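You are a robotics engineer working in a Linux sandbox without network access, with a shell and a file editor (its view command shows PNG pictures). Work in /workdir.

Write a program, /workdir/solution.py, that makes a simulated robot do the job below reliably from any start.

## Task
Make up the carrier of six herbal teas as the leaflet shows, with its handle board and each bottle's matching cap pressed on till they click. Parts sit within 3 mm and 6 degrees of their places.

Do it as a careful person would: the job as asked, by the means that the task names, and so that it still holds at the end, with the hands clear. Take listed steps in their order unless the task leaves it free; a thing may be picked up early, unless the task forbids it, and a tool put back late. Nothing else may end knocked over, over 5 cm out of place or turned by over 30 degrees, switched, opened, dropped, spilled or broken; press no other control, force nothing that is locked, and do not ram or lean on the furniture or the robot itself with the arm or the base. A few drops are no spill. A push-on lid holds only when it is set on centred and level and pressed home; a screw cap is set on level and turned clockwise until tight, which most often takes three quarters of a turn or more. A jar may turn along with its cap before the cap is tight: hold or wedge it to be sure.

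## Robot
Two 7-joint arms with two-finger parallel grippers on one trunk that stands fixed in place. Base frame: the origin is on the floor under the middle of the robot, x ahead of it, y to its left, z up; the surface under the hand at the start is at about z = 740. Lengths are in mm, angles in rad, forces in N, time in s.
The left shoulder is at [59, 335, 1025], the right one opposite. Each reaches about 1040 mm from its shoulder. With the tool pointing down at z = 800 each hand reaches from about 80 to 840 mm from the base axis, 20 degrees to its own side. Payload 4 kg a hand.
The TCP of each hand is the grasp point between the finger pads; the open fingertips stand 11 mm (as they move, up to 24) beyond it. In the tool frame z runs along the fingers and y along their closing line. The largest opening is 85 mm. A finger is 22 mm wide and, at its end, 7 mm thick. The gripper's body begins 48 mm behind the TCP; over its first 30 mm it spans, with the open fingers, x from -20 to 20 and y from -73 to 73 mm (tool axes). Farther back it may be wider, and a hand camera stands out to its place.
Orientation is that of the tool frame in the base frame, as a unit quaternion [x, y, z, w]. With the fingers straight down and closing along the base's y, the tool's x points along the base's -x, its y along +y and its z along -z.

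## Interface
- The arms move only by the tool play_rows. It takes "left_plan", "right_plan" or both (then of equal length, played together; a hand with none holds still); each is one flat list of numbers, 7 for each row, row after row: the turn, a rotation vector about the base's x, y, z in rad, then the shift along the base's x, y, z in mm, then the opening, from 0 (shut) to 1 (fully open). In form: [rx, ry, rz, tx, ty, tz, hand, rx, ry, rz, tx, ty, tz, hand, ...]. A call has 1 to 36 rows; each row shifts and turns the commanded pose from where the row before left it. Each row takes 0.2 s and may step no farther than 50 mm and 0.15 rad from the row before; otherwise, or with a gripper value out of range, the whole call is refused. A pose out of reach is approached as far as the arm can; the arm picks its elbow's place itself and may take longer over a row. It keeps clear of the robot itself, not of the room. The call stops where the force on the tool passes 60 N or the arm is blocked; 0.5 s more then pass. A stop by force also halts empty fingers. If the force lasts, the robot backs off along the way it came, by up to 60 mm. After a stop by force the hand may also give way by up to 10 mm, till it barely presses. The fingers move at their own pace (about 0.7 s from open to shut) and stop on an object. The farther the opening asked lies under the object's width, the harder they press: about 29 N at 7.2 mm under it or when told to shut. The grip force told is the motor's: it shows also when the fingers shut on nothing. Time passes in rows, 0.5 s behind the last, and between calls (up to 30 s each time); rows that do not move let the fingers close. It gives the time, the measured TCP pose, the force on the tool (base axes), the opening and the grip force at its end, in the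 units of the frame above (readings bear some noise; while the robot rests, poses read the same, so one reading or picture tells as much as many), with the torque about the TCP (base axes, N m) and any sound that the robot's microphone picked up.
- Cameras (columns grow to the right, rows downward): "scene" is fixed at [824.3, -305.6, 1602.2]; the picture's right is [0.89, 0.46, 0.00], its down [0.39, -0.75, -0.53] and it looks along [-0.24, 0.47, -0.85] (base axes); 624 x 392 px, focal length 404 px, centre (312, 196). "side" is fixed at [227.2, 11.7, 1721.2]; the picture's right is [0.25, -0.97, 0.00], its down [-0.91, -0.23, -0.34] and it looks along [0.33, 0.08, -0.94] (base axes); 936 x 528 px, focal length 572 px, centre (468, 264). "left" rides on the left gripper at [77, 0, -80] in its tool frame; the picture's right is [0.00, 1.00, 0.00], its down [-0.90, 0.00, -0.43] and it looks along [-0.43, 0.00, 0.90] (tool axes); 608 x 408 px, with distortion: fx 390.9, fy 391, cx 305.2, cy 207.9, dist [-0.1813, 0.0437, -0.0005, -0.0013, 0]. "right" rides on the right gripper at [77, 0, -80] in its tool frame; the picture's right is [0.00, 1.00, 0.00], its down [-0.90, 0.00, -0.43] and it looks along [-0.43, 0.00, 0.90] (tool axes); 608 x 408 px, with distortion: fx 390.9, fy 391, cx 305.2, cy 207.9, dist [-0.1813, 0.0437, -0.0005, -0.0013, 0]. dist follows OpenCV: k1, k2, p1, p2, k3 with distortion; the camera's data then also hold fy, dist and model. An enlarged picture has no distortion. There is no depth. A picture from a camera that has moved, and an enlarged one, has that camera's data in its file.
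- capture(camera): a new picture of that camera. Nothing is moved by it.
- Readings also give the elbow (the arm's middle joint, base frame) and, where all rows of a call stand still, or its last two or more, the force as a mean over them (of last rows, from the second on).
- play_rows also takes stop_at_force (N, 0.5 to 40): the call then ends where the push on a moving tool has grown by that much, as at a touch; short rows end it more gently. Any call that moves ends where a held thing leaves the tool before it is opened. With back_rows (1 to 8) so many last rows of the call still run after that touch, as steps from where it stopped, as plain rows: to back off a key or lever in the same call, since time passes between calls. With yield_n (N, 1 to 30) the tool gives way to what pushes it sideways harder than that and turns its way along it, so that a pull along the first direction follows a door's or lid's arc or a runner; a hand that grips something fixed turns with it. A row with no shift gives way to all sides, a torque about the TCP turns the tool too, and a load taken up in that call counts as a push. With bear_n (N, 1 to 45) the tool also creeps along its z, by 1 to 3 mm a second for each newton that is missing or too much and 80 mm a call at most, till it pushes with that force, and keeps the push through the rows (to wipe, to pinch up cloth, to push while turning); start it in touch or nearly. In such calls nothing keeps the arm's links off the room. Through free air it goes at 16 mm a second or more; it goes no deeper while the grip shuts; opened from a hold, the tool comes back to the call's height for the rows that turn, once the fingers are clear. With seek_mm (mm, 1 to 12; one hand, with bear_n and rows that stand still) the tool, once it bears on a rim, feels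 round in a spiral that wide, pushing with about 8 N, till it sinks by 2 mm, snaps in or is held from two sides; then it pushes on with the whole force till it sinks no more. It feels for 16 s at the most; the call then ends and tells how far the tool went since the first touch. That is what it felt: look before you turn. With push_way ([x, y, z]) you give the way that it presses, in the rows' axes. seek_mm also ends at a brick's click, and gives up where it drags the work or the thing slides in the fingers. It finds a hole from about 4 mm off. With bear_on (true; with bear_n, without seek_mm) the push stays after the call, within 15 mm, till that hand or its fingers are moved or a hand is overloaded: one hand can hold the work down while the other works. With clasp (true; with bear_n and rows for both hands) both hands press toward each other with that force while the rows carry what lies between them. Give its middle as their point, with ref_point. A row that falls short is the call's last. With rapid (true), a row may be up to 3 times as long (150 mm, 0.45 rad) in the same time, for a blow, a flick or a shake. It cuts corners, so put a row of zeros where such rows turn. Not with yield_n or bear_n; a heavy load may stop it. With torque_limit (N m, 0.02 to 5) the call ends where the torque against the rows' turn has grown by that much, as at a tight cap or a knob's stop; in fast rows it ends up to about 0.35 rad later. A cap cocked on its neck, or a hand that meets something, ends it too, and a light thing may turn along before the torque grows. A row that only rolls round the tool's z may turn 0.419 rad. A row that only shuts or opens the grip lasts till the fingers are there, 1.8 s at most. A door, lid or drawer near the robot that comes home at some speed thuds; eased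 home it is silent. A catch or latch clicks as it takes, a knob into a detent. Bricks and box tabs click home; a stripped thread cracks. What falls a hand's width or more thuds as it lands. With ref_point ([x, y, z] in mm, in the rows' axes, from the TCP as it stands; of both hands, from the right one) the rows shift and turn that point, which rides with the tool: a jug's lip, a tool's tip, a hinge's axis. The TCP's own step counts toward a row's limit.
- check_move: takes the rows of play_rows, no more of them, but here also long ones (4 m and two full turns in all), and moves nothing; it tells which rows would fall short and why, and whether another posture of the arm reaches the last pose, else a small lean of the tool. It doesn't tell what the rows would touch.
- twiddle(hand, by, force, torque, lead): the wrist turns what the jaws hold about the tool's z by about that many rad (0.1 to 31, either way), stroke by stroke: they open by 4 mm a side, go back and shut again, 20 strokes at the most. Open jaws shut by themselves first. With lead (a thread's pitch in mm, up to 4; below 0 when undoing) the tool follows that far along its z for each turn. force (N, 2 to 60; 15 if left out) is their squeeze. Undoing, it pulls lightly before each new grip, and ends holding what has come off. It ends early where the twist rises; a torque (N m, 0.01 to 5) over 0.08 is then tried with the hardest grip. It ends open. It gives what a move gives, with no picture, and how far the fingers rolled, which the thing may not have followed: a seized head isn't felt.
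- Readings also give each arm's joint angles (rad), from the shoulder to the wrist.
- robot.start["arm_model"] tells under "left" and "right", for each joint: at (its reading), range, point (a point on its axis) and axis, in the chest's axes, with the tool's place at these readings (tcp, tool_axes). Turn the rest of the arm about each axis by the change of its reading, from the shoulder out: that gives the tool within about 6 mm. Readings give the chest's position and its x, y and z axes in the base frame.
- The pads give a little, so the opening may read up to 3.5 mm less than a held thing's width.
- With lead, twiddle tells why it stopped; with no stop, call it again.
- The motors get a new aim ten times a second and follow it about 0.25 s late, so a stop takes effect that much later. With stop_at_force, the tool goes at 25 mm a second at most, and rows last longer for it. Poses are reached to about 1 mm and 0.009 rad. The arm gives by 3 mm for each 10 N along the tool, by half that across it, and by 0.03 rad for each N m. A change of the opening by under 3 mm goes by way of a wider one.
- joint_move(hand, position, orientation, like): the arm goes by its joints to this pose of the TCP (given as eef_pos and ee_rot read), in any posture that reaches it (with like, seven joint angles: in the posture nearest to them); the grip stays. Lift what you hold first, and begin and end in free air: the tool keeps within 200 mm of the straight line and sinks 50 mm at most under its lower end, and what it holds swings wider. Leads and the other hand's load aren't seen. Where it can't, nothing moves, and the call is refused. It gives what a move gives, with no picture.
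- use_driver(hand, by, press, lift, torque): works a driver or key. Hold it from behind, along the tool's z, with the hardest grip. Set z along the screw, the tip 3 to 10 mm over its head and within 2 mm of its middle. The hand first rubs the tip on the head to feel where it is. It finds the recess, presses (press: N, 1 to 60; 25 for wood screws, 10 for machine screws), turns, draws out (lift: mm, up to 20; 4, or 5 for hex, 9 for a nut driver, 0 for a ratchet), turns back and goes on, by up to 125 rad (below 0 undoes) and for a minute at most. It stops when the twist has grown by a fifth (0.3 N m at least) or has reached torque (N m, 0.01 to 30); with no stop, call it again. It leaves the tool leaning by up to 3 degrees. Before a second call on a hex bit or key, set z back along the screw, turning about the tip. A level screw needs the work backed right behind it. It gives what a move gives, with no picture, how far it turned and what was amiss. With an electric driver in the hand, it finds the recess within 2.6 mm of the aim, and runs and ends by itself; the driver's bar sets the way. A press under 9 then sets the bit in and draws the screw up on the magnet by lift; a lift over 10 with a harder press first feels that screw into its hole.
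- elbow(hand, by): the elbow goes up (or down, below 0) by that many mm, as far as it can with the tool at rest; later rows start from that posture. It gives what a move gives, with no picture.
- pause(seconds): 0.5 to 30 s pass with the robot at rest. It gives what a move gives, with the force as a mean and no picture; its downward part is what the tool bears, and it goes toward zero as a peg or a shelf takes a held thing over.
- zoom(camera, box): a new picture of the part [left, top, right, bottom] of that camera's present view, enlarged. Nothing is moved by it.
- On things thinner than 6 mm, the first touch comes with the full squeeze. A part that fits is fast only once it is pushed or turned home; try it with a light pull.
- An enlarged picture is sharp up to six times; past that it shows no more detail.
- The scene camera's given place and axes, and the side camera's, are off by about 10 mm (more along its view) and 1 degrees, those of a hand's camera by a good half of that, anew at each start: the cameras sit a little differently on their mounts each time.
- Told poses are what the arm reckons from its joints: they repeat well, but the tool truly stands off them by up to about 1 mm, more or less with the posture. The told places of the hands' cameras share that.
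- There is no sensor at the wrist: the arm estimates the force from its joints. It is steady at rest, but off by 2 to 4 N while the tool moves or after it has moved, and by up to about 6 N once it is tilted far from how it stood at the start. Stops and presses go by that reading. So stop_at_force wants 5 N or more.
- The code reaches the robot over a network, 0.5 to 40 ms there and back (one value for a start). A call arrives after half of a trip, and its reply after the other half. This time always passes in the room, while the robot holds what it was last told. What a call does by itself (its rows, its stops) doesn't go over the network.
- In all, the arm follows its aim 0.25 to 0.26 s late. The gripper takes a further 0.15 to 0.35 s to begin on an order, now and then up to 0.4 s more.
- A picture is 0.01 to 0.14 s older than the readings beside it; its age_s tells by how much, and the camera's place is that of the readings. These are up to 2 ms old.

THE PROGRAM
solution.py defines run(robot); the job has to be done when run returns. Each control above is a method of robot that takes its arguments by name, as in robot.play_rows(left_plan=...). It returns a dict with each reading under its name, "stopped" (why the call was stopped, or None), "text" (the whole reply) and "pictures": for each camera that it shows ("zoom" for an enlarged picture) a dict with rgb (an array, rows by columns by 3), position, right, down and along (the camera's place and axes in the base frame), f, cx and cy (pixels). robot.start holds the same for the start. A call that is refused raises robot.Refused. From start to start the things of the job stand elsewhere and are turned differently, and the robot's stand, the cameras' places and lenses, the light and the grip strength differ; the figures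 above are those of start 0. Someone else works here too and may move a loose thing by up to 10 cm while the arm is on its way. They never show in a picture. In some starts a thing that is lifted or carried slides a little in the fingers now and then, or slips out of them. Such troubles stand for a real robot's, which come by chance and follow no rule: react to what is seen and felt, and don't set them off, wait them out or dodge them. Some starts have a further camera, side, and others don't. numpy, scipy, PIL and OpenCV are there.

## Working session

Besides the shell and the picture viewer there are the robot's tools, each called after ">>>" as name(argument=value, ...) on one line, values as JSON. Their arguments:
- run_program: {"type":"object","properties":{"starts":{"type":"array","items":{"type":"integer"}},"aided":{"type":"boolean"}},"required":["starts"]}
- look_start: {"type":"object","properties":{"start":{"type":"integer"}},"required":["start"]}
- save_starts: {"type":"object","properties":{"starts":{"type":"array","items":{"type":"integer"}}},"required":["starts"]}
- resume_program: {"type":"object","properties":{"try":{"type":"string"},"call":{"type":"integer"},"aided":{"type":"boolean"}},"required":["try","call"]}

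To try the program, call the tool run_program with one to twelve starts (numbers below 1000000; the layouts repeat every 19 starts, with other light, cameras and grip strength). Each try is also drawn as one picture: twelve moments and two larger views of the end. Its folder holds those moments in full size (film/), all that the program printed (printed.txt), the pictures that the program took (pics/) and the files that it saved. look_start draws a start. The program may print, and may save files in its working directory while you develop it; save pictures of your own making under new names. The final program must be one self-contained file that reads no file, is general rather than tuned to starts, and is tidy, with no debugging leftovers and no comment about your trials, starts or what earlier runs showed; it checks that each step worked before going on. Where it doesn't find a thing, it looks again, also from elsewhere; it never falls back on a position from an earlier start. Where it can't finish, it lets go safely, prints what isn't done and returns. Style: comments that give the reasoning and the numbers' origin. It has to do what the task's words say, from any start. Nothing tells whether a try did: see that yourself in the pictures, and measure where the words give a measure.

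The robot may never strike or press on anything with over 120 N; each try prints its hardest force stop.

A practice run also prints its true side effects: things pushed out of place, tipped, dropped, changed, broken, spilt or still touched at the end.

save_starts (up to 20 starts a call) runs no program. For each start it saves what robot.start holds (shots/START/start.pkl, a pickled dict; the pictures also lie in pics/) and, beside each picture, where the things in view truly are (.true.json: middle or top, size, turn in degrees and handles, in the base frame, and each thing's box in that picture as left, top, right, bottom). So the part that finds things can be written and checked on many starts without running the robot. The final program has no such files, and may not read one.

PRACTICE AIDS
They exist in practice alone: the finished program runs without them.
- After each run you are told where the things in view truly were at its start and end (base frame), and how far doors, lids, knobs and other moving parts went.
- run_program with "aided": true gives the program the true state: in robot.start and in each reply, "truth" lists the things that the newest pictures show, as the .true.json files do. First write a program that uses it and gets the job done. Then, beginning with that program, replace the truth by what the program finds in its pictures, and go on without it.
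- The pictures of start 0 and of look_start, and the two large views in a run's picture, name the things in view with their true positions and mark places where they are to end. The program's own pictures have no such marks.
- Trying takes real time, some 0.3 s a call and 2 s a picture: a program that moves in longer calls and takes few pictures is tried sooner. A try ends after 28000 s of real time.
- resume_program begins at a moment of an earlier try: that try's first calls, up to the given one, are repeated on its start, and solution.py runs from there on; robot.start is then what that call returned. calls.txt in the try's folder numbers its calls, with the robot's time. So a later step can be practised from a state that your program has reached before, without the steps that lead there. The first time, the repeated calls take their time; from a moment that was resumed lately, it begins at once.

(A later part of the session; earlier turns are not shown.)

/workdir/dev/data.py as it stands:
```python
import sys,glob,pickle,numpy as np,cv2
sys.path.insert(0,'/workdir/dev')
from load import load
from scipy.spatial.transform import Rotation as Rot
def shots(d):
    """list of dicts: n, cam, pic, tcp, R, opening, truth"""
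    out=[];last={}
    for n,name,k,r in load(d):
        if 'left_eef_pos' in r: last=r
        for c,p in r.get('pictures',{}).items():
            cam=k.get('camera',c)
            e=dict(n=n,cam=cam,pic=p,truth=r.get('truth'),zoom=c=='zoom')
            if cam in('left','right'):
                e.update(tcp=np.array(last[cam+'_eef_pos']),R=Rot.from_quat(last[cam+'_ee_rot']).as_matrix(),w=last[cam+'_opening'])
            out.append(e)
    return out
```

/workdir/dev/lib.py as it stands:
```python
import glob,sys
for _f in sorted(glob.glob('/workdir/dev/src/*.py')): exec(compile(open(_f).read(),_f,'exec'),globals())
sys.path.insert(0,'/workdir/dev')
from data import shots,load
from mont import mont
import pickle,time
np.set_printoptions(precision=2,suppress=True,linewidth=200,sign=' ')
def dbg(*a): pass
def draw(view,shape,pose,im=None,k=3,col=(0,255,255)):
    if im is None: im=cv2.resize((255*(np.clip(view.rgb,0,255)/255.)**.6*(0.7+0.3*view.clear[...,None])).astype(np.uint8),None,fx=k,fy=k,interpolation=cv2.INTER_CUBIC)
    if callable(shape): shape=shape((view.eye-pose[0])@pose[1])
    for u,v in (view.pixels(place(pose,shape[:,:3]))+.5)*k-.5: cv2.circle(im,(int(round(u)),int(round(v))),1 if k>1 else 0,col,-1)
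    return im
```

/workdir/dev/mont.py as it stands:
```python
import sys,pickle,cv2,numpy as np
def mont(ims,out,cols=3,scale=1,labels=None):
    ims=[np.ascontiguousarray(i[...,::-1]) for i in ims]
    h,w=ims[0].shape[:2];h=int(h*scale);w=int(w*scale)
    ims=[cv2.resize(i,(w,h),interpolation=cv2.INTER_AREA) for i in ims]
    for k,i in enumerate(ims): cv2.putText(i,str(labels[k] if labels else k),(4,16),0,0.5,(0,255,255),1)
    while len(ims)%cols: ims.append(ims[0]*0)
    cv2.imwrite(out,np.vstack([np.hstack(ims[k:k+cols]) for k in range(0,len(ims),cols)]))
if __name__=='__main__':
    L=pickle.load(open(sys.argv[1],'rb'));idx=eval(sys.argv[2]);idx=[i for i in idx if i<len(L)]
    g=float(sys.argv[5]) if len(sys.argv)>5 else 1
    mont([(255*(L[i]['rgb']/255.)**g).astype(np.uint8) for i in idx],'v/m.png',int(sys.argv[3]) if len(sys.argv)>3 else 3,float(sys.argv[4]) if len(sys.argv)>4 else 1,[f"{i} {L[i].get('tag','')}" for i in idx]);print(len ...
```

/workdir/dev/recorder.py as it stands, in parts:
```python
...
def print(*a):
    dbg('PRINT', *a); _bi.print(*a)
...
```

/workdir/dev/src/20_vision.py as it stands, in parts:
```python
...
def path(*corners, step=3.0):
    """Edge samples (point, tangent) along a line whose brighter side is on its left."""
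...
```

>>> run_program(starts=[1,2,3,5,6,7,8,9,10,11,23,27], aided=true)

```text
start 1: the program ran to its end; ended at 467 s after 313 calls; force stops 0; side effects: none; picture: runs/010_start1/film.png
truly, at the start (base frame, mm): wooden bottle carrier middle [700.0, 107.0, 771.0], turned -82.0 degrees; short divider middle [749.0, -35.0, 777.0], turned 0.0 degrees; short divider middle [749.0, -75.0, 777.0], turned 0.0 degrees; yellow tea bottle middle [548.0, 186.0, 802.0], turned -64.0 degrees; yellow tea bottle middle [721.0, 387.0, 802.0], turned 47.0 degrees; red tea bottle middle [752.0, 296.0, 802.0], turned 30.0 degrees; red tea bottle middle [617.0, 420.0, 802.0], turned 1.0 degrees; green tea bottle middle [664.0, 280.0, 802.0], turned 4.0 degrees; green tea bottle middle [461.0, 271.0, 802.0], turned -7.0 degrees; handle board middle [749.0, -115.0, 829.0], turned 0.0 degrees; yellow bottle cap middle [577.0, 47.0, 747.0], turned 78.0 degrees; yellow bottle cap middle [503.0, -189.0, 747.0], turned 97.0 degrees; red bottle cap middle [526.0, -113.0, 747.0], turned 79.0 degrees; red bottle cap middle [404.0, 82.0, 747.0], turned 116.0 degrees; green bottle cap middle [667.0, -163.0, 747.0], turned 61.0 degrees; green bottle cap middle [492.0, -13.0, 747.0], turned 80.0 degrees
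truly, at the end (base frame, mm): wooden bottle carrier middle [700.0, 107.0, 771.0], turned -82.0 degrees; short divider middle [696.0, 138.0, 781.0], turned 8.0 degrees; short divider middle [704.0, 78.0, 781.0], turned 8.0 degrees; yellow tea bottle middle [723.0, 171.0, 810.0], turned -49.0 degrees; yellow tea bottle middle [664.0, 163.0, 810.0], turned 54.0 degrees; red tea bottle middle [731.0, 111.0, 810.0], turned 37.0 degrees; red tea bottle middle [672.0, 103.0, 810.0], turned -29.0 degrees; green tea bottle middle [738.0, 52.0, 810.0], turned 4.0 degrees; green tea bottle middle [680.0, 44.0, 810.0], turned 1.0 degrees; handle board middle [700.0, 107.0, 833.0], turned 98.0 degrees; yellow bottle cap middle [664.0, 163.0, 868.0], turned 107.0 degrees; yellow bottle cap middle [723.0, 171.0, 868.0], turned 105.0 degrees; red bottle cap middle [731.0, 111.0, 868.0], turned 86.0 degrees; red bottle cap middle [672.0, 103.0, 868.0], turned 131.0 degrees; green bottle cap middle [680.0, 44.0, 868.0], turned 61.0 degrees; green bottle cap middle [738.0, 52.0, 868.0], turned 79.0 degrees
Done

start 2: the program ran to its end; ended at 179 s after 114 calls; force stops 0; side effects: cr handle is still touched; picture: runs/010_start2/film.png
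truly, at the start (base frame, mm): wooden bottle carrier middle [650.0, 115.0, 771.0], turned -83.0 degrees; short divider middle [749.0, -35.0, 777.0], turned 0.0 degrees; short divider middle [749.0, -75.0, 777.0], turned 0.0 degrees; yellow tea bottle middle [483.0, 255.0, 802.0], turned -5.0 degrees; yellow tea bottle middle [751.0, 410.0, 802.0], turned 55.0 degrees; red tea bottle middle [721.0, 323.0, 802.0], turned 9.0 degrees; red tea bottle middle [643.0, 386.0, 802.0], turned 6.0 degrees; green tea bottle middle [554.0, 278.0, 802.0], turned -5.0 degrees; green tea bottle middle [476.0, 331.0, 802.0], turned 0.0 degrees; handle board middle [749.0, -115.0, 829.0], turned 0.0 degrees; yellow bottle cap middle [600.0, -34.0, 747.0], turned 95.0 degrees; yellow bottle cap middle [435.0, -178.0, 747.0], turned 66.0 degrees; red bottle cap middle [410.0, -11.0, 747.0], turned 74.0 degrees; red bottle cap middle [505.0, 44.0, 747.0], turned 58.0 degrees; green bottle cap middle [552.0, -186.0, 747.0], turned 98.0 degrees; green bottle cap middle [474.0, -36.0, 747.0], turned 102.0 degrees
truly, at the end (base frame, mm): wooden bottle carrier middle [628.0, 33.0, 897.0], turned -83.0 degrees; short divider middle [624.0, 63.0, 906.0], turned 7.0 degrees; short divider middle [631.0, 3.0, 907.0], turned 7.0 degrees; yellow tea bottle middle [483.0, 255.0, 802.0], turned -5.0 degrees; yellow tea bottle middle [751.0, 410.0, 802.0], turned 55.0 degrees; red tea bottle middle [721.0, 323.0, 802.0], turned 9.0 degrees; red tea bottle middle [643.0, 386.0, 802.0], turned 6.0 degrees; green tea bottle middle [554.0, 278.0, 802.0], turned -5.0 degrees; green tea bottle middle [476.0, 331.0, 802.0], turned 0.0 degrees; handle board middle [627.0, 33.0, 959.0], turned 98.0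 degrees; yellow bottle cap middle [600.0, -34.0, 747.0], turned 95.0 degrees; yellow bottle cap middle [435.0, -178.0, 747.0], turned 66.0 degrees; red bottle cap middle [410.0, -11.0, 747.0], turned 74.0 degrees; red bottle cap middle [505.0, 44.0, 747.0], turned 58.0 degrees; green bottle cap middle [552.0, -186.0, 747.0], turned 98.0 degrees; green bottle cap middle [474.0, -36.0, 747.0], turned 102.0 degrees
Setback: the carrier is not where it was
Setback: the carrier is not where it was
Not done: step 2

start 3: the program ran to its end; ended at 466 s after 312 calls; force stops 0; side effects: none; picture: runs/010_start3/film.png
truly, at the start (base frame, mm): wooden bottle carrier middle [671.0, 121.0, 771.0], turned -102.0 degrees; short divider middle [749.0, -35.0, 777.0], turned 0.0 degrees; short divider middle [749.0, -75.0, 777.0], turned 0.0 degrees; yellow tea bottle middle [460.0, 211.0, 802.0], turned -3.0 degrees; yellow tea bottle middle [804.0, 373.0, 802.0], turned 43.0 degrees; red tea bottle middle [710.0, 314.0, 802.0], turned 27.0 degrees; red tea bottle middle [609.0, 375.0, 802.0], turned -5.0 degrees; green tea bottle middle [535.0, 173.0, 802.0], turned 19.0 degrees; green tea bottle middle [538.0, 290.0, 802.0], turned 15.0 degrees; handle board middle [749.0, -115.0, 829.0], turned 0.0 degrees; yellow bottle cap middle [467.0, 60.0, 747.0], turned 115.0 degrees; yellow bottle cap middle [436.0, -117.0, 747.0], turned 91.0 degrees; red bottle cap middle [410.0, -50.0, 747.0], turned 52.0 degrees; red bottle cap middle [546.0, -23.0, 747.0], turned 91.0 degrees; green bottle cap middle [514.0, -181.0, 747.0], turned 124.0 degrees; green bottle cap middle [588.0, -136.0, 747.0], turned 92.0 degrees
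truly, at the end (base frame, mm): wooden bottle carrier middle [671.0, 121.0, 771.0], turned -101.0 degrees; short divider middle [678.0, 150.0, 781.0], turned -12.0 degrees; short divider middle [665.0, 91.0, 781.0], turned -11.0 degrees; yellow tea bottle middle [713.0, 174.0, 810.0], turned -7.0 degrees; yellow tea bottle middle [654.0, 185.0, 810.0], turned 32.0 degrees; red tea bottle middle [642.0, 127.0, 810.0], turned 16.0 degrees; red tea bottle middle [702.0, 114.0, 810.0], turned -16.0 degrees; green tea bottle middle [630.0, 68.0, 810.0], turned 16.0 degrees; green tea bottle middle [689.0, 56.0, 810.0], turned 4.0 degrees; handle board middle [671.0, 121.0, 833.0], turned 79.0 degrees; yellow bottle cap middle [713.0, 174.0, 868.0], turned 112.0 degrees; yellow bottle cap middle [654.0, 185.0, 868.0], turned 117.0 degrees; red bottle cap middle [642.0, 127.0, 868.0], turned 48.0 degrees; red bottle cap middle [702.0, 114.0, 868.0], turned 80.0 degrees; green bottle cap middle [630.0, 68.0, 868.0], turned 121.0 degrees; green bottle cap middle [689.0, 56.0, 868.0], turned 81.0 degrees
Done

start 5: the program ran to its end; ended at 535 s after 360 calls; force stops 0; side effects: none; picture: runs/010_start5/film.png
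truly, at the start (base frame, mm): wooden bottle carrier middle [609.0, 114.0, 771.0], turned -101.0 degrees; short divider middle [749.0, -35.0, 777.0], turned 0.0 degrees; short divider middle [749.0, -75.0, 777.0], turned 0.0 degrees; yellow tea bottle middle [432.0, 223.0, 802.0], turned -28.0 degrees; yellow tea bottle middle [793.0, 385.0, 802.0], turned 47.0 degrees; red tea bottle middle [744.0, 226.0, 802.0], turned 40.0 degrees; red tea bottle middle [636.0, 423.0, 802.0], turned 20.0 degrees; green tea bottle middle [611.0, 275.0, 802.0], turned -21.0 degrees; green tea bottle middle [500.0, 323.0, 802.0], turned -30.0 degrees; handle board middle [749.0, -115.0, 829.0], turned 0.0 degrees; yellow bottle cap middle [483.0, 61.0, 747.0], turned 99.0 degrees; yellow bottle cap middle [449.0, -103.0, 747.0], turned 62.0 degrees; red bottle cap middle [599.0, -43.0, 747.0], turned 103.0 degrees; red bottle cap middle [448.0, -14.0, 747.0], turned 101.0 degrees; green bottle cap middle [515.0, -45.0, 747.0], turned 106.0 degrees; green bottle cap middle [607.0, -137.0, 747.0], turned 119.0 degrees
truly, at the end (base frame, mm): wooden bottle carrier middle [609.0, 114.0, 771.0], turned -101.0 degrees; short divider middle [615.0, 143.0, 781.0], turned -11.0 degrees; short divider middle [603.0, 84.0, 781.0], turned -11.0 degrees; yellow tea bottle middle [589.0, 178.0, 810.0], turned -30.0 degrees; yellow tea bottle middle [649.0, 168.0, 810.0], turned 45.0 degrees; red tea bottle middle [638.0, 108.0, 810.0], turned 37.0 degrees; red tea bottle middle [579.0, 121.0, 810.0], turned -27.0 degrees; green tea bottle middle [568.0, 61.0, 810.0], turned -24.0 degrees; green tea bottle middle [628.0, 50.0, 810.0], turned -32.0 degrees; handle board middle [749.0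, -203.0, 759.0], turned 0.0 degrees; yellow bottle cap middle [589.0, 178.0, 868.0], turned 127.0 degrees; yellow bottle cap middle [649.0, 168.0, 868.0], turned 60.0 degrees; red bottle cap middle [579.0, 121.0, 868.0], turned 54.0 degrees; red bottle cap middle [638.0, 108.0, 868.0], turned 106.0 degrees; green bottle cap middle [568.0, 61.0, 868.0], turned 81.0 degrees; green bottle cap middle [628.0, 50.0, 868.0], turned 103.0 degrees
Setback: a move was stopped: stopped in row 8 (right hand): the held thing left the 
Setback: no handle was found
Setback: no handle was found
Not done: step 2
Done

start 6: the program ran to its end; ended at 240 s after 167 calls; force stops 0; side effects: cr handle is still touched; picture: runs/010_start6/film.png
truly, at the start (base frame, mm): wooden bottle carrier middle [685.0, 117.0, 771.0], turned -98.0 degrees; short divider middle [749.0, -35.0, 777.0], turned 0.0 degrees; short divider middle [749.0, -75.0, 777.0], turned 0.0 degrees; yellow tea bottle middle [452.0, 229.0, 802.0], turned -73.0 degrees; yellow tea bottle middle [725.0, 406.0, 802.0], turned 51.0 degrees; red tea bottle middle [723.0, 288.0, 802.0], turned 39.0 degrees; red tea bottle middle [629.0, 420.0, 802.0], turned 48.0 degrees; green tea bottle middle [550.0, 247.0, 802.0], turned -16.0 degrees; green tea bottle middle [470.0, 361.0, 802.0], turned -40.0 degrees; handle board middle [749.0, -115.0, 829.0], turned 0.0 degrees; yellow bottle cap middle [647.0, -39.0, 747.0], turned 97.0 degrees; yellow bottle cap middle [420.0, -42.0, 747.0], turned 111.0 degrees; red bottle cap middle [517.0, -115.0, 747.0], turned 74.0 degrees; red bottle cap middle [547.0, 25.0, 747.0], turned 89.0 degrees; green bottle cap middle [688.0, -196.0, 747.0],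 turned 95.0 degrees; green bottle cap middle [613.0, -144.0, 747.0], turned 126.0 degrees
truly, at the end (base frame, mm): wooden bottle carrier middle [685.0, 117.0, 771.0], turned -98.0 degrees; short divider middle [690.0, 147.0, 781.0], turned -8.0 degrees; short divider middle [682.0, 87.0, 781.0], turned -8.0 degrees; yellow tea bottle middle [452.0, 229.0, 802.0], turned -73.0 degrees; yellow tea bottle middle [725.0, 406.0, 802.0], turned 51.0 degrees; red tea bottle middle [723.0, 288.0, 802.0], turned 39.0 degrees; red tea bottle middle [629.0, 420.0, 802.0], turned 48.0 degrees; green tea bottle middle [550.0, 247.0, 802.0], turned -16.0 degrees; green tea bottle middle [470.0, 361.0, 802.0], turned -40.0 degrees; handle board middle [686.0, 120.0, 900.0], turned 82.0 degrees; yellow bottle cap middle [647.0, -39.0, 747.0], turned 97.0 degrees; yellow bottle cap middle [420.0, -42.0, 747.0], turned 111.0 degrees; red bottle cap middle [517.0, -115.0, 747.0], turned 74.0 degrees; red bottle cap middle [547.0, 25.0, 747.0], turned 89.0 degrees; green bottle cap middle [688.0, -196.0, 747.0], turned 95.0 degrees; green bottle cap middle [613.0, -144.0, 747.0], turned 126.0 degrees
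Setback: the handle does not go in
Setback: the handle does not go in
Not done: step 2

start 7: the program ran to its end; ended at 511 s after 345 calls; force stops 0; side effects: cr green1 cap is still touched; picture: runs/010_start7/film.png
truly, at the start (base frame, mm): wooden bottle carrier middle [697.0, 129.0, 771.0], turned -83.0 degrees; short divider middle [749.0, -35.0, 777.0], turned 0.0 degrees; short divider middle [749.0, -75.0, 777.0], turned 0.0 degrees; yellow tea bottle middle [437.0, 212.0, 802.0], turned -59.0 degrees; yellow tea bottle middle [736.0, 391.0, 802.0], turned 37.0 degrees; red tea bottle middle [715.0, 305.0, 802.0], turned 41.0 degrees; red tea bottle middle [628.0, 425.0, 802.0], turned 4.0 degrees; green tea bottle middle [571.0, 285.0, 802.0], turned 15.0 degrees; green tea bottle middle [450.0, 358.0, 802.0], turned 11.0 degrees; handle board middle [749.0, -115.0, 829.0], turned 0.0 degrees; yellow bottle cap middle [495.0, 55.0, 747.0], turned 127.0 degrees; yellow bottle cap middle [480.0, -158.0, 747.0], turned 103.0 degrees; red bottle cap middle [407.0, -6.0, 747.0], turned 113.0 degrees; red bottle cap middle [501.0, -42.0, 747.0], turned 78.0 degrees; green bottle cap middle [591.0, -202.0, 747.0], turned 128.0 degrees; green bottle cap middle [591.0, -96.0, 747.0], turned 55.0 degrees
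truly, at the end (base frame, mm): wooden bottle carrier middle [697.0, 130.0, 771.0], turned -83.0 degrees; short divider middle [693.0, 160.0, 781.0], turned 7.0 degrees; short divider middle [701.0, 100.0, 781.0], turned 7.0 degrees; yellow tea bottle middle [659.0, 185.0, 810.0], turned -52.0 degrees; yellow tea bottle middle [719.0, 192.0, 810.0], turned 52.0 degrees; red tea bottle middle [727.0, 133.0, 810.0], turned 48.0 degrees; red tea bottle middle [667.0, 126.0, 810.0], turned -26.0 degrees; green tea bottle middle [734.0, 73.0, 810.0], turned 14.0 degrees; green tea bottle middle [450.0, 358.0, 802.0], turned 11.0 degrees; handle board middle [697.0, 130.0, 833.0], turned 97.0 degrees; yellow bottle cap middle [659.0, 185.0, 868.0], turned 126.0 degrees; yellow bottle cap middle [719.0, 192.0, 868.0], turned 111.0 degrees; red bottle cap middle [667.0, 126.0, 868.0], turned 128.0 degrees; red bottle cap middle [727.0, 133.0, 868.0], turned 85.0 degrees; green bottle cap middle [734.0, 73.0, 868.0], turned 135.0 degrees; green bottle cap middle [640.0, 61.0, 940.0], turned 70.0 degrees
Setback: the green bottle is not where it was
Setback: the green bottle is not where it was
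Setback: the green bottle is not where it was
Not done: step 8
Setback: the red cap has been moved
Setback: the mouth of the green bottle was not made out
Setback: the mouth of the green bottle was not made out
Not done: step 14

start 8: the program ran to its end; ended at 522 s after 344 calls; force stops 0; side effects: none; picture: runs/010_start8/film.png
truly, at the start (base frame, mm): wooden bottle carrier middle [619.0, 126.0, 771.0], turned -93.0 degrees; short divider middle [749.0, -35.0, 777.0], turned 0.0 degrees; short divider middle [749.0, -75.0, 777.0], turned 0.0 degrees; yellow tea bottle middle [486.0, 240.0, 802.0], turned -45.0 degrees; yellow tea bottle middle [745.0, 408.0, 802.0], turned 48.0 degrees; red tea bottle middle [765.0, 174.0, 802.0], turned 44.0 degrees; red tea bottle middle [639.0, 400.0, 802.0], turned 30.0 degrees; green tea bottle middle [709.0, 297.0, 802.0], turned 23.0 degrees; green tea bottle middle [515.0, 334.0, 802.0], turned -7.0 degrees; handle board middle [749.0, -115.0, 829.0], turned 0.0 degrees; yellow bottle cap middle [650.0, -69.0, 747.0], turned 122.0 degrees; yellow bottle cap middle [426.0, -73.0, 747.0], turned 52.0 degrees; red bottle cap middle [426.0, 20.0, 747.0], turned 57.0 degrees; red bottle cap middle [439.0, 86.0, 747.0], turned 92.0 degrees; green bottle cap middle [517.0, -196.0, 747.0], turned 74.0 degrees; green bottle cap middle [493.0, -56.0, 747.0], turned 108.0 degrees
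truly, at the end (base frame, mm): wooden bottle carrier middle [619.0, 126.0, 771.0], turned -93.0 degrees; short divider middle [621.0, 156.0, 781.0], turned -3.0 degrees; short divider middle [617.0, 97.0, 781.0], turned -3.0 degrees; yellow tea bottle middle [653.0, 184.0, 810.0], turned -40.0 degrees; yellow tea bottle middle [591.0, 187.0, 810.0], turned 0.0 degrees; red tea bottle middle [650.0, 125.0, 810.0], turned 42.0 degrees; red tea bottle middle [589.0, 128.0, 810.0], turned 5.0 degrees; green tea bottle middle [588.0, 68.0, 810.0], turned 20.0 degrees; green tea bottle middle [646.0, 64.0, 810.0], turned -9.0 degrees; handle board middle [619.0, 126.0, 833.0], turned 87.0 degrees; yellow bottle cap middle [653.0, 184.0, 868.0], turned 119.0 degrees; yellow bottle cap middle [361.0, -45.0, 747.0], turned 53.0 degrees; red bottle cap middle [589.0, 128.0, 868.0], turned 54.0 degrees; red bottle cap middle [650.0, 125.0, 868.0], turned 44.0 degrees; green bottle cap middle [646.0, 64.0, 868.0], turned 72.0 degrees; green bottle cap middle [588.0, 68.0, 868.0], turned 113.0 degrees
Setback: a move was stopped: stopped in row 9 (left hand): the held thing left the t
Setback: the yellow cap has been moved
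Not done: step 10
Setback: the carrier is not where it was
Done

start 9: the program ran to its end; ended at 463 s after 319 calls; force stops 0; side effects: none; picture: runs/010_start9/film.png
truly, at the start (base frame, mm): wooden bottle carrier middle [654.0, 121.0, 771.0], turned -102.0 degrees; short divider middle [749.0, -35.0, 777.0], turned 0.0 degrees; short divider middle [749.0, -75.0, 777.0], turned 0.0 degrees; yellow tea bottle middle [534.0, 288.0, 802.0], turned -62.0 degrees; yellow tea bottle middle [725.0, 415.0, 802.0], turned 64.0 degrees; red tea bottle middle [713.0, 333.0, 802.0], turned 13.0 degrees; red tea bottle middle [623.0, 366.0, 802.0], turned 32.0 degrees; green tea bottle middle [615.0, 283.0, 802.0], turned 0.0 degrees; green tea bottle middle [448.0, 353.0, 802.0], turned 1.0 degrees; handle board middle [749.0, -115.0, 829.0], turned 0.0 degrees; yellow bottle cap middle [631.0, -39.0, 747.0], turned 66.0 degrees; yellow bottle cap middle [435.0, -177.0, 747.0], turned 74.0 degrees; red bottle cap middle [439.0, -27.0, 747.0], turned 103.0 degrees; red bottle cap middle [531.0, -22.0, 747.0], turned 94.0 degrees; green bottle cap middle [522.0, -164.0, 747.0], turned 76.0 degrees; green bottle cap middle [614.0, -123.0, 747.0], turned 75.0 degrees
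truly, at the end (base frame, mm): wooden bottle carrier middle [654.0, 122.0, 771.0], turned -102.0 degrees; short divider middle [660.0, 151.0, 781.0], turned -12.0 degrees; short divider middle [647.0, 93.0, 781.0], turned -13.0 degrees; yellow tea bottle middle [697.0, 173.0, 810.0], turned -67.0 degrees; yellow tea bottle middle [638.0, 186.0, 810.0], turned 6.0 degrees; red tea bottle middle [625.0, 127.0, 810.0], turned 1.0 degrees; red tea bottle middle [683.0, 115.0, 810.0], turned 20.0 degrees; green tea bottle middle [612.0, 70.0, 810.0], turned -4.0 degrees; green tea bottle middle [671.0, 56.0, 810.0], turned -11.0 degrees; handle board middle [654.0, 122.0, 833.0], turned 77.0 degrees; yellow bottle cap middle [638.0, 186.0, 868.0], turned 32.0 degrees; yellow bottle cap middle [697.0, 173.0, 868.0], turned 70.0 degrees; red bottle cap middle [683.0, 115.0, 868.0], turned 91.0 degrees; red bottle cap middle [625.0, 127.0, 868.0], turned 90.0 degrees; green bottle cap middle [612.0, 70.0, 868.0], turned 72.0 degrees; green bottle cap middle [671.0, 56.0, 868.0], turned 63.0 degrees
Done

start 10: the program ran to its end; ended at 486 s after 315 calls; force stops 0; side effects: none; picture: runs/010_start10/film.png
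truly, at the start (base frame, mm): wooden bottle carrier middle [698.0, 109.0, 771.0], turned -88.0 degrees; short divider middle [749.0, -35.0, 777.0], turned 0.0 degrees; short divider middle [749.0, -75.0, 777.0], turned 0.0 degrees; yellow tea bottle middle [452.0, 231.0, 802.0], turned -30.0 degrees; yellow tea bottle middle [741.0, 386.0, 802.0], turned 40.0 degrees; red tea bottle middle [738.0, 276.0, 802.0], turned 49.0 degrees; red tea bottle middle [616.0, 367.0, 802.0], turned 21.0 degrees; green tea bottle middle [539.0, 195.0, 802.0], turned 22.0 degrees; green tea bottle middle [439.0, 334.0, 802.0], turned -19.0 degrees; handle board middle [749.0, -115.0, 829.0], turned 0.0 degrees; yellow bottle cap middle [597.0, -40.0, 747.0], turned 100.0 degrees; yellow bottle cap middle [524.0, -155.0, 747.0], turned 88.0 degrees; red bottle cap middle [593.0, 18.0, 747.0], turned 94.0 degrees; red bottle cap middle [514.0, 31.0, 747.0], turned 67.0 degrees; green bottle cap middle [695.0, -167.0, 747.0], turned 125.0 degrees; green bottle cap middle [526.0, -42.0, 747.0], turned 77.0 degrees
truly, at the end (base frame, mm): wooden bottle carrier middle [698.0, 109.0, 771.0], turned -88.0 degrees; short divider middle [749.0, -35.0, 777.0], turned 0.0 degrees; short divider middle [749.0, -75.0, 777.0], turned 0.0 degrees; yellow tea bottle middle [666.0, 167.0, 810.0], turned -28.0 degrees; yellow tea bottle middle [726.0, 169.0, 810.0], turned 42.0 degrees; red tea bottle middle [670.0, 108.0, 810.0], turned 50.0 degrees; red tea bottle middle [729.0, 109.0, 810.0], turned 23.0 degrees; green tea bottle middle [669.0, 48.0, 810.0], turned 23.0 degrees; green tea bottle middle [730.0, 49.0, 810.0], turned -18.0 degrees; handle board middle [752.0, -120.0, 829.0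], turned 0.0 degrees; yellow bottle cap middle [666.0, 167.0, 868.0], turned 43.0 degrees; yellow bottle cap middle [726.0, 169.0, 868.0], turned 89.0 degrees; red bottle cap middle [670.0, 108.0, 868.0], turned 104.0 degrees; red bottle cap middle [729.0, 109.0, 868.0], turned 78.0 degrees; green bottle cap middle [695.0, -167.0, 747.0], turned 125.0 degrees; green bottle cap middle [730.0, 49.0, 868.0], turned 86.0 degrees
Setback: the arm fell short
Setback: the arm fell short
Not done: step 0
Setback: a move was stopped: stopped in row 3 (left hand): the arm was blocked (hand
Setback: the arm fell short
Not done: step 1
Setback: the arm fell short
Setback: no handle was found
Not done: step 2
Setback: the arm fell short
Setback: the arm fell short
Not done: step 14
Done

start 11: the program ran to its end; ended at 476 s after 330 calls; force stops 0; side effects: none; picture: runs/010_start11/film.png
truly, at the start (base frame, mm): wooden bottle carrier middle [678.0, 111.0, 771.0], turned -84.0 degrees; short divider middle [749.0, -35.0, 777.0], turned 0.0 degrees; short divider middle [749.0, -75.0, 777.0], turned 0.0 degrees; yellow tea bottle middle [541.0, 242.0, 802.0], turned -69.0 degrees; yellow tea bottle middle [743.0, 407.0, 802.0], turned 51.0 degrees; red tea bottle middle [718.0, 306.0, 802.0], turned 47.0 degrees; red tea bottle middle [666.0, 384.0, 802.0], turned 0.0 degrees; green tea bottle middle [633.0, 282.0, 802.0], turned -3.0 degrees; green tea bottle middle [576.0, 372.0, 802.0], turned 5.0 degrees; handle board middle [749.0, -115.0, 829.0], turned 0.0 degrees; yellow bottle cap middle [608.0, -42.0, 747.0], turned 79.0 degrees; yellow bottle cap middle [431.0, -168.0, 747.0], turned 61.0 degrees; red bottle cap middle [454.0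, 14.0, 747.0], turned 108.0 degrees; red bottle cap middle [422.0, 87.0, 747.0], turned 63.0 degrees; green bottle cap middle [660.0, -178.0, 747.0], turned 56.0 degrees; green bottle cap middle [480.0, -77.0, 747.0], turned 117.0 degrees
truly, at the end (base frame, mm): wooden bottle carrier middle [678.0, 111.0, 771.0], turned -84.0 degrees; short divider middle [675.0, 141.0, 781.0], turned 6.0 degrees; short divider middle [681.0, 82.0, 781.0], turned 6.0 degrees; yellow tea bottle middle [702.0, 173.0, 810.0], turned -55.0 degrees; yellow tea bottle middle [642.0, 167.0, 810.0], turned 12.0 degrees; red tea bottle middle [708.0, 113.0, 810.0], turned 53.0 degrees; red tea bottle middle [648.0, 107.0, 810.0], turned 6.0 degrees; green tea bottle middle [656.0, 49.0, 810.0], turned 3.0 degrees; green tea bottle middle [715.0, 55.0, 810.0], turned 11.0 degrees; handle board middle [678.0, 111.0, 833.0], turned 96.0 degrees; yellow bottle cap middle [642.0, 167.0, 868.0], turned 46.0 degrees; yellow bottle cap middle [702.0, 173.0, 868.0], turned 67.0 degrees; red bottle cap middle [648.0, 107.0, 868.0], turned 121.0 degrees; red bottle cap middle [708.0, 113.0, 868.0], turned 69.0 degrees; green bottle cap middle [656.0, 49.0, 868.0], turned 68.0 degrees; green bottle cap middle [715.0, 55.0, 868.0], turned 123.0 degrees
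Setback: the green cap has been moved
Done

start 23: the program ran to its end; ended at 521 s after 343 calls; force stops 0; side effects: none; picture: runs/010_start23/film.png
truly, at the start (base frame, mm): wooden bottle carrier middle [631.0, 123.0, 771.0], turned -82.0 degrees; short divider middle [749.0, -35.0, 777.0], turned 0.0 degrees; short divider middle [749.0, -75.0, 777.0], turned 0.0 degrees; yellow tea bottle middle [470.0, 278.0, 802.0], turned -62.0 degrees; yellow tea bottle middle [727.0, 390.0, 802.0], turned 59.0 degrees; red tea bottle middle [703.0, 290.0, 802.0], turned 46.0 degrees; red tea bottle middle [642.0, 429.0, 802.0], turned 17.0 degrees; green tea bottle middle [571.0, 303.0, 802.0], turned 1.0 degrees; green tea bottle middle [450.0, 366.0, 802.0], turned -38.0 degrees; handle board middle [753.0, -115.0, 829.0], turned 0.0 degrees; yellow bottle cap middle [476.0, 48.0, 747.0], turned 77.0 degrees; yellow bottle cap middle [457.0, -190.0, 747.0], turned 105.0 degrees; red bottle cap middle [505.0, -89.0, 747.0], turned 97.0 degrees; red bottle cap middle [574.0, -27.0, 747.0], turned 73.0 degrees; green bottle cap middle [598.0, -167.0, 747.0], turned 81.0 degrees; green bottle cap middle [624.0, -105.0, 747.0], turned 79.0 degrees
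truly, at the end (base frame, mm): wooden bottle carrier middle [632.0, 123.0, 771.0], turned -82.0 degrees; short divider middle [627.0, 153.0, 781.0], turned 8.0 degrees; short divider middle [636.0, 94.0, 781.0], turned 8.0 degrees; yellow tea bottle middle [592.0, 178.0, 810.0], turned -54.0 degrees; yellow tea bottle middle [652.0, 187.0, 810.0], turned 74.0 degrees; red tea bottle middle [661.0, 128.0, 810.0], turned 54.0 degrees; red tea bottle middle [602.0, 119.0, 810.0], turned -12.0 degrees; green tea bottle middle [610.0, 60.0, 810.0], turned 9.0 degrees; green tea bottle middle [669.0, 68.0, 810.0], turned -30.0 degrees; handle board middle [632.0, 123.0, 833.0], turned 98.0 degrees; yellow bottle cap middle [592.0, 178.0, 868.0], turned 77.0 degrees; yellow bottle cap middle [652.0, 187.0, 868.0], turned 113.0 degrees; red bottle cap middle [661.0, 128.0, 868.0], turned 104.0 degrees; red bottle cap middle [602.0, 119.0, 868.0], turned 59.0 degrees; green bottle cap middle [610.0, 60.0, 868.0], turned 96.0 degrees; green bottle cap middle [669.0, 68.0, 868.0], turned 55.0 degrees
Setback: the green cap is not where it was
Done

start 27: the program ran to its end; ended at 161 s after 118 calls; force stops 0; side effects: cr cross1 is still touched; cr handle is still touched; picture: runs/010_start27/film.png
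truly, at the start (base frame, mm): wooden bottle carrier middle [619.0, 126.0, 771.0], turned -93.0 degrees; short divider middle [749.0, -35.0, 777.0], turned 0.0 degrees; short divider middle [749.0, -75.0, 777.0], turned 0.0 degrees; yellow tea bottle middle [486.0, 240.0, 802.0], turned -45.0 degrees; yellow tea bottle middle [745.0, 408.0, 802.0], turned 48.0 degrees; red tea bottle middle [765.0, 174.0, 802.0], turned 44.0 degrees; red tea bottle middle [639.0, 400.0, 802.0], turned 30.0 degrees; green tea bottle middle [709.0, 297.0, 802.0], turned 23.0 degrees; green tea bottle middle [515.0, 334.0, 802.0], turned -7.0 degrees; handle board middle [749.0, -115.0, 829.0], turned 0.0 degrees; yellow bottle cap middle [650.0, -69.0, 747.0], turned 122.0 degrees; yellow bottle cap middle [426.0, -73.0, 747.0], turned 52.0 degrees; red bottle cap middle [426.0, 20.0, 747.0], turned 57.0 degrees; red bottle cap middle [439.0, 86.0, 747.0], turned 92.0 degrees; green bottle cap middle [517.0, -196.0, 747.0], turned 74.0 degrees; green bottle cap middle [493.0, -56.0, 747.0], turned 108.0 degrees
truly, at the end (base frame, mm): wooden bottle carrier middle [619.0, 126.0, 771.0], turned -93.0 degrees; short divider middle [620.0, 156.0, 781.0], turned -3.0 degrees; short divider middle [621.0, 96.0, 841.0], turned -3.0 degrees; yellow tea bottle middle [486.0, 240.0, 802.0], turned -45.0 degrees; yellow tea bottle middle [745.0, 408.0, 802.0], turned 48.0 degrees; red tea bottle middle [765.0, 174.0, 802.0], turned 44.0 degrees; red tea bottle middle [639.0, 400.0, 802.0], turned 30.0 degrees; green tea bottle middle [709.0, 297.0, 802.0], turned 23.0 degrees; green tea bottle middle [515.0, 334.0, 802.0], turned -7.0 degrees; handle board middle [607.0, -322.0, 965.0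], turned 45.0 degrees; yellow bottle cap middle [650.0, -69.0, 747.0], turned 122.0 degrees; yellow bottle cap middle [426.0, -73.0, 747.0], turned 52.0 degrees; red bottle cap middle [426.0, 20.0, 747.0], turned 57.0 degrees; red bottle cap middle [439.0, 86.0, 747.0], turned 92.0 degrees; green bottle cap middle [517.0, -196.0, 747.0], turned 74.0 degrees; green bottle cap middle [493.0, -56.0, 747.0], turned 108.0 degrees
Setback: a bottle has been moved
Setback: the divider does not go in
Not done: step 1
```

```bash
cd /workdir; cat > dev/dig.py <<'E'
import sys,re,glob
for d in sys.argv[1:]:
    print('==',d);last=''
    for l in open(d+'/log.txt'):
        l=l.strip();w=l.split()
        if len(w)<2: continue
        k=w[1];show=False
        if k=='take': last=l
        if k=='PRINT' or 'SLIDE' in l or k.isupper() or not l.startswith('['): show=True
        if k in('lowered','pressed') and (float(w[2])>3 or float(w[2])<-2.5): show=True
        if k=='pressed': show=True
        if k in('carrier','settle','mouth','placed') and float(w[-1])<0.6: show=True
        if k=='elbow' and 'e' in sys.argv[0][-1:]: show=True
        if show:
            if last: print('  ',re.sub(' +',' ',last)[:110]);last=''
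            print('    ',re.sub(' +',' ',l)[:120])
E
python dev/dig.py runs/010_start{1,2,3,5,6,7,9,11,23}
```

```text
== runs/010_start1
   [51] take divider [750.43 -74.61 744.79] cost 3.3 yaw -0 put 8 (25, 0)
     [78] lowered 3.2 False stopped in row 31 (right hand): the force on the t
     [79] pressed 2.1 True
   [293] take green cap [ 668.01 -163.05 739.44] cost 8.6 yaw 15 put 16 (24, 0)
     [313] PRINT Done
== runs/010_start2
   [50] take divider [748.98 -74.48 744.8 ] cost 3.3 yaw 0 put 8 (25, 0)
     [73] load handle 0.94 moved 7.1 [-7.55 0. 2.06] [-0. 4.02 -0.02] SLIDE
     [79] lowered 6.8 True stopped in row 29 (right hand): the force on the t
     [83] carrier [646.23 108.03 738.82] 7.13 [-2.66 -6.43 -0.1 ] 0.10
     [83] carrier [627.18 140.21 740.06] 7.54 [-0.71 0.25 0.06] 0.37
     [83] PRINT Setback: the carrier is not where it was
     [114] carrier [630.52 142.62 740.19] 7.77 [2.63 2.67 0.19] 0.04
     [114] carrier [653.89 87.04 740.22] 7.52 [2. 2.59 0.22] 0.39
     [114] PRINT Setback: the carrier is not where it was
     [114] PRINT Not done: step 2
== runs/010_start3
   [292] take green cap [ 514.08 -181.76 740.1 ] cost 8.2 yaw 0 put -3 (21, 0)
     [312] PRINT Done
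== runs/010_start5
   [42] take handle [ 749.14 -115.14 744.05] cost 4.5 yaw -0 put 79 (40, 0)
     [52] PRINT Setback: a move was stopped: stopped in row 8 (right hand): the held thing left the
   [81] take divider [748.58 -75.48 743.37] cost 3.4 yaw 0 put -11 (25, 0)
     [101] PRINT Setback: no handle was found
     [130] PRINT Setback: no handle was found
     [130] PRINT Not done: step 2
   [340] take green cap [515.4 -45.12 740.88] cost 7.5 yaw 15 put -11 (6, 0)
     [360] PRINT Done
== runs/010_start6
   [40] take handle [ 749.81 -115.68 744.37] cost 4.6 yaw -0 put 82 (40, 0)
     [44] settle handle [ 0.29 0.14 -0.15] 0.55
   [50] take divider [749.18 -75.49 744.76] cost 3.3 yaw -0 put -8 (25, 0)
     [76] load handle 1.00 moved 3.3 [-4.63 0.06 -1.94] [0.02 1.75 0.12] SLIDE
     [78] lowered 51.3 False stopped in row 16 (right hand): the force on the t
     [82] load handle 1.00 moved 3.0 [-4.17 0.09 -1.84] [0.03 1.59 0.08] SLIDE
     [84] lowered 51.0 False stopped in row 16 (right hand): the force on the t
     [88] load handle 1.00 moved 2.7 [-2.85 0.08 -1.35] [0.01 1. 0.04] SLIDE
     [90] lowered 52.6 False stopped in row 16 (right hand): the force on the t
     [94] load handle 1.00 moved 2.7 [-3.01 0.1 -1.32] [0.02 1.06 0.02] SLIDE
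     [96] lowered 52.3 False stopped in row 16 (right hand): the force on the t
     [100] load handle 1.00 moved 2.7 [-2.04 0.1 -1.25] [0.03 0.65 0.12] SLIDE
     [102] lowered 52.6 False stopped in row 16 (right hand): the force on the t
     [106] load handle 1.00 moved 2.5 [-3.17 0.09 -1.14] [0.01 1.12 0.09] SLIDE
     [108] lowered 52.6 False stopped in row 16 (right hand): the force on the t
     [110] PRINT Setback: the handle does not go in
     [130] load handle 0.77 moved 5.1 [-5.05 -0.12 -0.99] [0. 1.51 0.03] SLIDE
     [133] load handle 1.00 moved 7.6 [-10.74 0.13 -2.32] [-0. 3.75 0.06] SLIDE
     [135] lowered 53.0 False stopped in row 15 (right hand): the force on the t
     [139] load handle 0.84 moved 4.6 [-8.47 0.1 -2.44] [-0.01 3.28 0.02] SLIDE
     [141] lowered 53.2 False stopped in row 15 (right hand): the force on the t
     [145] load handle 0.84 moved 3.0 [-6.3 0.06 -2.52] [-0. 2.61 0.05] SLIDE
     [147] lowered 54.0 False stopped in row 15 (right hand): the force on the t
     [153] lowered 60.1 False stopped in row 12 (right hand): the force on the t
     [157] load handle 0.90 moved 5.1 [-8.13 0.19 -2.09] [-0.01 2.99 0.01] SLIDE
     [159] lowered 54.2 False stopped in row 15 (right hand): the force on the t
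     [165] lowered 59.8 False stopped in row 12 (right hand): the force on the t
     [167] PRINT Setback: the handle does not go in
     [167] PRINT Not done: step 2
== runs/010_start7
   [51] take divider [748.25 -74.15 745.28] cost 3.3 yaw -0 put 7 (25, 0)
     [73] load handle 0.68 moved 5.6 [-6.16 0.02 -1.59] [0.01 2.06 0.06] SLIDE
     [78] lowered 3.1 False stopped in row 31 (right hand): the force on the t
     [79] pressed 2.0 True
   [161] take green bottle [450.03 357.95 741.64] cost 6.8 yaw 0 put -1 (9, 0)
     [163] PRINT Setback: the green bottle is not where it was
   [177] take green bottle [570.89 284.89 740.66] cost 6.8 yaw 0 put -1 (9, 0)
     [187] carrier [697.16 129.62 740.25] 7.26 [ 0.34 -0.07 0.08] 0.59
   [196] take green bottle [449.26 358.35 740.1 ] cost 5.9 yaw 0 put 7 (6, 0)
     [198] PRINT Setback: the green bottle is not where it was
   [212] take green bottle [449.61 357.92 741.31] cost 5.9 yaw 0 put 7 (6, 0)
     [214] PRINT Setback: the green bottle is not where it was
     [214] PRINT Not done: step 8
   [271] take red cap [407.49 -5.69 741.92] cost 8.2 yaw 0 put 15 (21, 0)
     [275] settle red cap [-4.76 6.56 -0. ] 0.04
     [275] PRINT Setback: the red cap has been moved
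   [329] take green cap [590.62 -95.36 740.18] cost 8.3 yaw 0 put 15 (24, 0)
     [341] mouth [733.45 73.42 749.18] [-0.22 -0.55 0.23] 0.21
     [341] PRINT Setback: the mouth of the green bottle was not made out
     [345] mouth [733.5 73.44 748.96] [-0.11 -0.43 0.14] 0.21
     [345] PRINT Setback: the mouth of the green bottle was not made out
     [345] PRINT Not done: step 14
== runs/010_start9
   [50] take divider [750.78 -74.31 745.69] cost 3.4 yaw 0 put -12 (25, 0)
     [73] load handle 0.94 moved 1.9 [-1.11 0.15 -2.1 ] [0. 1.14 0.04] SLIDE
     [78] lowered 54.1 False stopped in row 15 (right hand): the force on the t
     [84] lowered 3.9 False stopped in row 31 (right hand): the force on the t
     [85] pressed 2.7 True
   [299] take green cap [ 523.53 -163.93 740.74] cost 7.7 yaw 0 put -4 (15, 0)
     [319] PRINT Done
== runs/010_start11
   [50] take divider [748.5 -74.17 744.9 ] cost 3.3 yaw -0 put 6 (25, 0)
     [72] load handle 0.94 moved 1.9 [-1.41 0.01 -1.69] [-0. 1.26 -0.02] SLIDE
     [75] load handle 1.00 moved 1.9 [ 0.12 0.07 -1.08] [0.01 0.48 0.01] SLIDE
     [81] placed handle [ 1.64 -4.41 -0.4 ] 0.52
   [291] take green cap [ 659.8 -177.14 739.63] cost 9.0 yaw 0 put 14 (18, 0)
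     [295] settle green cap [-3.39 4.82 0.04] 0.19
     [295] PRINT Setback: the green cap has been moved
   [310] take green cap [613.05 -96.93 740.34] cost 8.9 yaw 0 put 14 (15, 0)
     [330] PRINT Done
== runs/010_start23
   [51] take divider [748.05 -75.2 746.23] cost 3.3 yaw 0 put 8 (25, 0)
     [80] pressed 1.4 True
   [294] take green cap [ 597.57 -166.47 741.84] cost 7.9 yaw 0 put 16 (18, 0)
     [296] PRINT Setback: the green cap is not where it was
   [322] take green cap [ 596.95 -167.11 741.04] cost 7.9 yaw 0 put 16 (18, 0)
     [343] PRINT Done
```

```bash
cd /workdir; python dev/dig.py runs/010_start{8,10,27}; cat > dev/tr.py <<'E'
from lib import *
d,name,a,b=sys.argv[1],sys.argv[2],int(sys.argv[3]),int(sys.argv[4])
prev=None
for s in shots(d):
    if a<=s['n']<=b and s['truth']:
        o=[(np.round(t['centre']).astype(int).tolist(),t['yaw'],t.get('tilt'),t.get('foot_top_z')) for t in s['truth'] if name in t['name']]
        if o: print(s['n'],s['cam'],np.round(s.get('tcp',0),1),o)
E
python - <<'E'
import sys;sys.path.insert(0,'dev')
from lib import *
S=shots('runs/010_start6');print(S[10]['truth'][0])
E
python dev/tr.py runs/010_start6 handle 40 110;python dev/tr.py runs/010_start2 handle 40 85
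```

```text
== runs/010_start8
   [20] take divider [747.73 -34.59 744.32] cost 7.9 yaw -0 put -3 (25, 0)
     [30] load divider 0.84 moved 2.5 [-0.74 -0.13 -2.33] [0.01 0.52 0.11] SLIDE
     [33] load divider 0.86 moved 2.6 [-1.36 -0.15 -1.94] [0.01 1.09 0.11] SLIDE
   [101] take yellow bottle [743.47 407.61 742.15] cost 5.4 yaw 45 put -3 (15, 0)
     [114] load yellow bottle 0.89 moved 3.3 [-0.77 0.07 4.54] [0.01 0.89 0. ] SLIDE
     [116] lowered 6.0 False stopped in row 29 (left hand): the force on the to
     [120] load yellow bottle 0.89 moved 3.4 [-1.88 0.07 4.64] [0.02 1.42 0. ] SLIDE
     [122] lowered 6.0 False stopped in row 28 (left hand): the force on the to
     [126] load yellow bottle 0.89 moved 3.6 [-3.25 0.08 4.92] [0.01 2.11 0. ] SLIDE
     [128] lowered 6.5 False stopped in row 27 (left hand): the force on the to
   [233] take yellow cap [425. -72.41 740.18] cost 6.7 yaw 0 put -3 (6, 0)
     [242] PRINT Setback: a move was stopped: stopped in row 9 (left hand): the held thing left the t
   [257] take yellow cap [417.72 -72.86 740.66] cost 6.7 yaw 0 put -3 (6, 0)
     [261] settle yellow cap [ 4.5 -1.5 0. ] 0.00
     [261] PRINT Setback: the yellow cap has been moved
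     [261] PRINT Not done: step 10
   [280] take red cap [424.69 19.11 740.48] cost 6.7 yaw 0 put -3 (6, 0)
     [290] carrier [618.06 126.95 739.72] -2.78 [-0.51 0.36 -0.21] 0.50
     [290] carrier [676.53 124.23 739.59] -2.73 [-0.55 0.64 -0.41] 0.54
     [290] PRINT Setback: the carrier is not where it was
     [294] carrier [677.09 123.85 739.42] -2.78 [ 0.01 0.26 -0.58] 0.08
     [296] carrier [617.93 126.94 739.22] -2.80 [-0.81 0.26 -0.1 ] 0.58
   [324] take green cap [492.65 -55.74 741.38] cost 8.3 yaw 0 put 5 (24, 0)
     [344] PRINT Done
== runs/010_start10
   [34] take divider [749.34 -73.52 745.85] cost 5.6 yaw 0 put 2 (20, 0)
     [35] PRINT Setback: the arm fell short
     [37] PRINT Setback: the arm fell short
     [37] PRINT Not done: step 0
   [37] take divider [749.34 -73.52 745.85] cost 5.6 yaw 0 put 2 (20, 0)
     [40] PRINT Setback: a move was stopped: stopped in row 3 (left hand): the arm was blocked (hand
   [68] take divider [749.42 -73.58 745.18] cost 5.6 yaw 0 put 2 (20, 0)
     [71] PRINT Setback: the arm fell short
     [71] PRINT Not done: step 1
     [72] PRINT Setback: the arm fell short
     [101] PRINT Setback: no handle was found
     [101] PRINT Not done: step 2
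   [309] take green cap [ 695.34 -164.97 740.47] cost 8.2 yaw 0 put 10 (21, 0)
     [310] PRINT Setback: the arm fell short
     [314] PRINT Setback: the arm fell short
     [314] PRINT Not done: step 14
     [315] PRINT Done
== runs/010_start27
   [52] take divider [747.92 -73.86 744.61] cost 3.3 yaw 0 put -3 (25, 0)
     [54] PRINT Setback: a bottle has been moved
   [69] take divider [748.44 -73.62 744.57] cost 3.3 yaw 0 put -3 (25, 0)
     [84] load divider 0.83 moved 4.9 [-4.14 -0.03 -2.71] [0. 3.82 0.04] SLIDE
     [86] lowered 53.3 False stopped in row 7 (left hand): the force on the too
     [90] load divider 0.82 moved 4.8 [-4.13 0.07 -2.55] [-0.01 3.8 0.01] SLIDE
     [92] lowered 53.8 False stopped in row 7 (left hand): the force on the too
     [96] load divider 0.78 moved 4.9 [-4.29 0.02 -2.53] [-0. 3.99 0.04] SLIDE
     [98] lowered 53.4 False stopped in row 8 (left hand): the force on the too
     [102] load divider 0.84 moved 4.7 [-3.83 0.05 -2.5 ] [-0. 3.46 0.03] SLIDE
     [104] lowered 52.9 False stopped in row 8 (left hand): the force on the too
     [108] load divider 0.84 moved 4.7 [-3.63 0.08 -2.27] [-0. 3.15 0.01] SLIDE
     [110] lowered 53.8 False stopped in row 6 (left hand): the force on the too
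     [114] load divider 0.87 moved 4.9 [-4.14 -0.07 -2.19] [0.01 3.71 0.12] SLIDE
     [116] lowered 52.5 False stopped in row 7 (left hand): the force on the too
     [118] PRINT Setback: the divider does not go in
     [118] PRINT Not done: step 1
{'name': 'wooden bottle carrier', 'centre': [685.0, 117.0, 771.0], 'size': [191.0, 131.0, 62.0], 'yaw': -98.0, 'tilt': 0, 'foot_top_z': [740.0, 802.0]}
42 right [ 741.2 -115.4  975.4] [([749, -115, 829], 0.0, 0, [744.0, 914.0])]
44 right [ 738.  -115.1  942.9] [([749, -115, 829], 0.0, 0, [744.0, 914.0])]
48 right [ 739.1 -115.1  914.8] [([749, -115, 829], 0.0, 0, [744.0, 914.0])]
52 left [743.8 -74.2 905.6] [([606, -324, 914], 45.0, 0, [829.0, 999.0])]
54 left [743.7 -75.  839.9] [([606, -324, 914], 45.0, 0, [829.0, 999.0])]
58 left [743.8 -74.2 811.7] [([606, -324, 914], 45.0, 0, [829.0, 999.0])]
60 left [ 675.    88.4  947.6] [([606, -324, 914], 45.0, 0, [829.0, 999.0])]
63 left [ 675.7   88.1  880.3] [([606, -324, 914], 45.0, 0, [829.0, 999.0])]
69 left [ 675.6   88.7  883.6] [([606, -324, 914], 45.0, 0, [829.0, 999.0])]
73 right [ 683.5   -1.6 1049.6] [([685, 8, 960], 82.0, 0, [875.0, 1045.0])]
76 right [ 683.   108.5  994.7] [([684, 118, 905], 82.0, 0, [820.0, 990.0])]
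82 right [ 683.6  107.9  996.8] [([685, 121, 908], 82.0, 2, [819.0, 996.0])]
88 right [ 683.4  107.8  996.9] [([685, 121, 908], 82.0, 3, [819.0, 997.0])]
94 right [ 684.2  107.8  996.6] [([686, 120, 907], 82.0, 2, [819.0, 995.0])]
100 right [ 684.6  108.1  996.5] [([686, 120, 907], 82.0, 2, [819.0, 995.0])]
106 right [ 683.9  108.6  996.4] [([686, 121, 907], 82.0, 2, [819.0, 995.0])]
42 right [ 741.9 -115.3  977.1] [([749, -115, 829], 0.0, 0, [744.0, 914.0])]
44 right [ 739.3 -114.8  945. ] [([749, -115, 829], 0.0, 0, [744.0, 914.0])]
48 right [ 738.9 -114.1  915.4] [([749, -114, 829], 0.0, 0, [744.0, 914.0])]
52 left [743.8 -75.5 905. ] [([607, -322, 914], 45.0, 0, [829.0, 999.0])]
54 left [742.9 -75.6 841.2] [([607, -322, 914], 45.0, 0, [829.0, 999.0])]
58 left [743.  -75.  812.4] [([607, -322, 914], 45.0, 0, [829.0, 999.0])]
60 left [ 647.2   84.2  948.3] [([607, -322, 914], 45.0, 0, [829.0, 999.0])]
63 left [ 646.3   84.1  880.5] [([607, -322, 914], 45.0, 0, [829.0, 999.0])]
69 left [ 647.1   84.6  884.3] [([607, -322, 914], 45.0, 0, [829.0, 999.0])]
73 right [ 650.6   -1.8 1050.5] [([650, 8, 964], 97.0, 0, [879.0, 1049.0])]
77 right [ 650.8  103.3  991.5] [([648, 119, 901], 98.0, 4, [810.0, 991.0])]
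83 right [ 650.3  106.3  994.3] [([649, 116, 903], 98.0, 0, [817.0, 988.0])]
```

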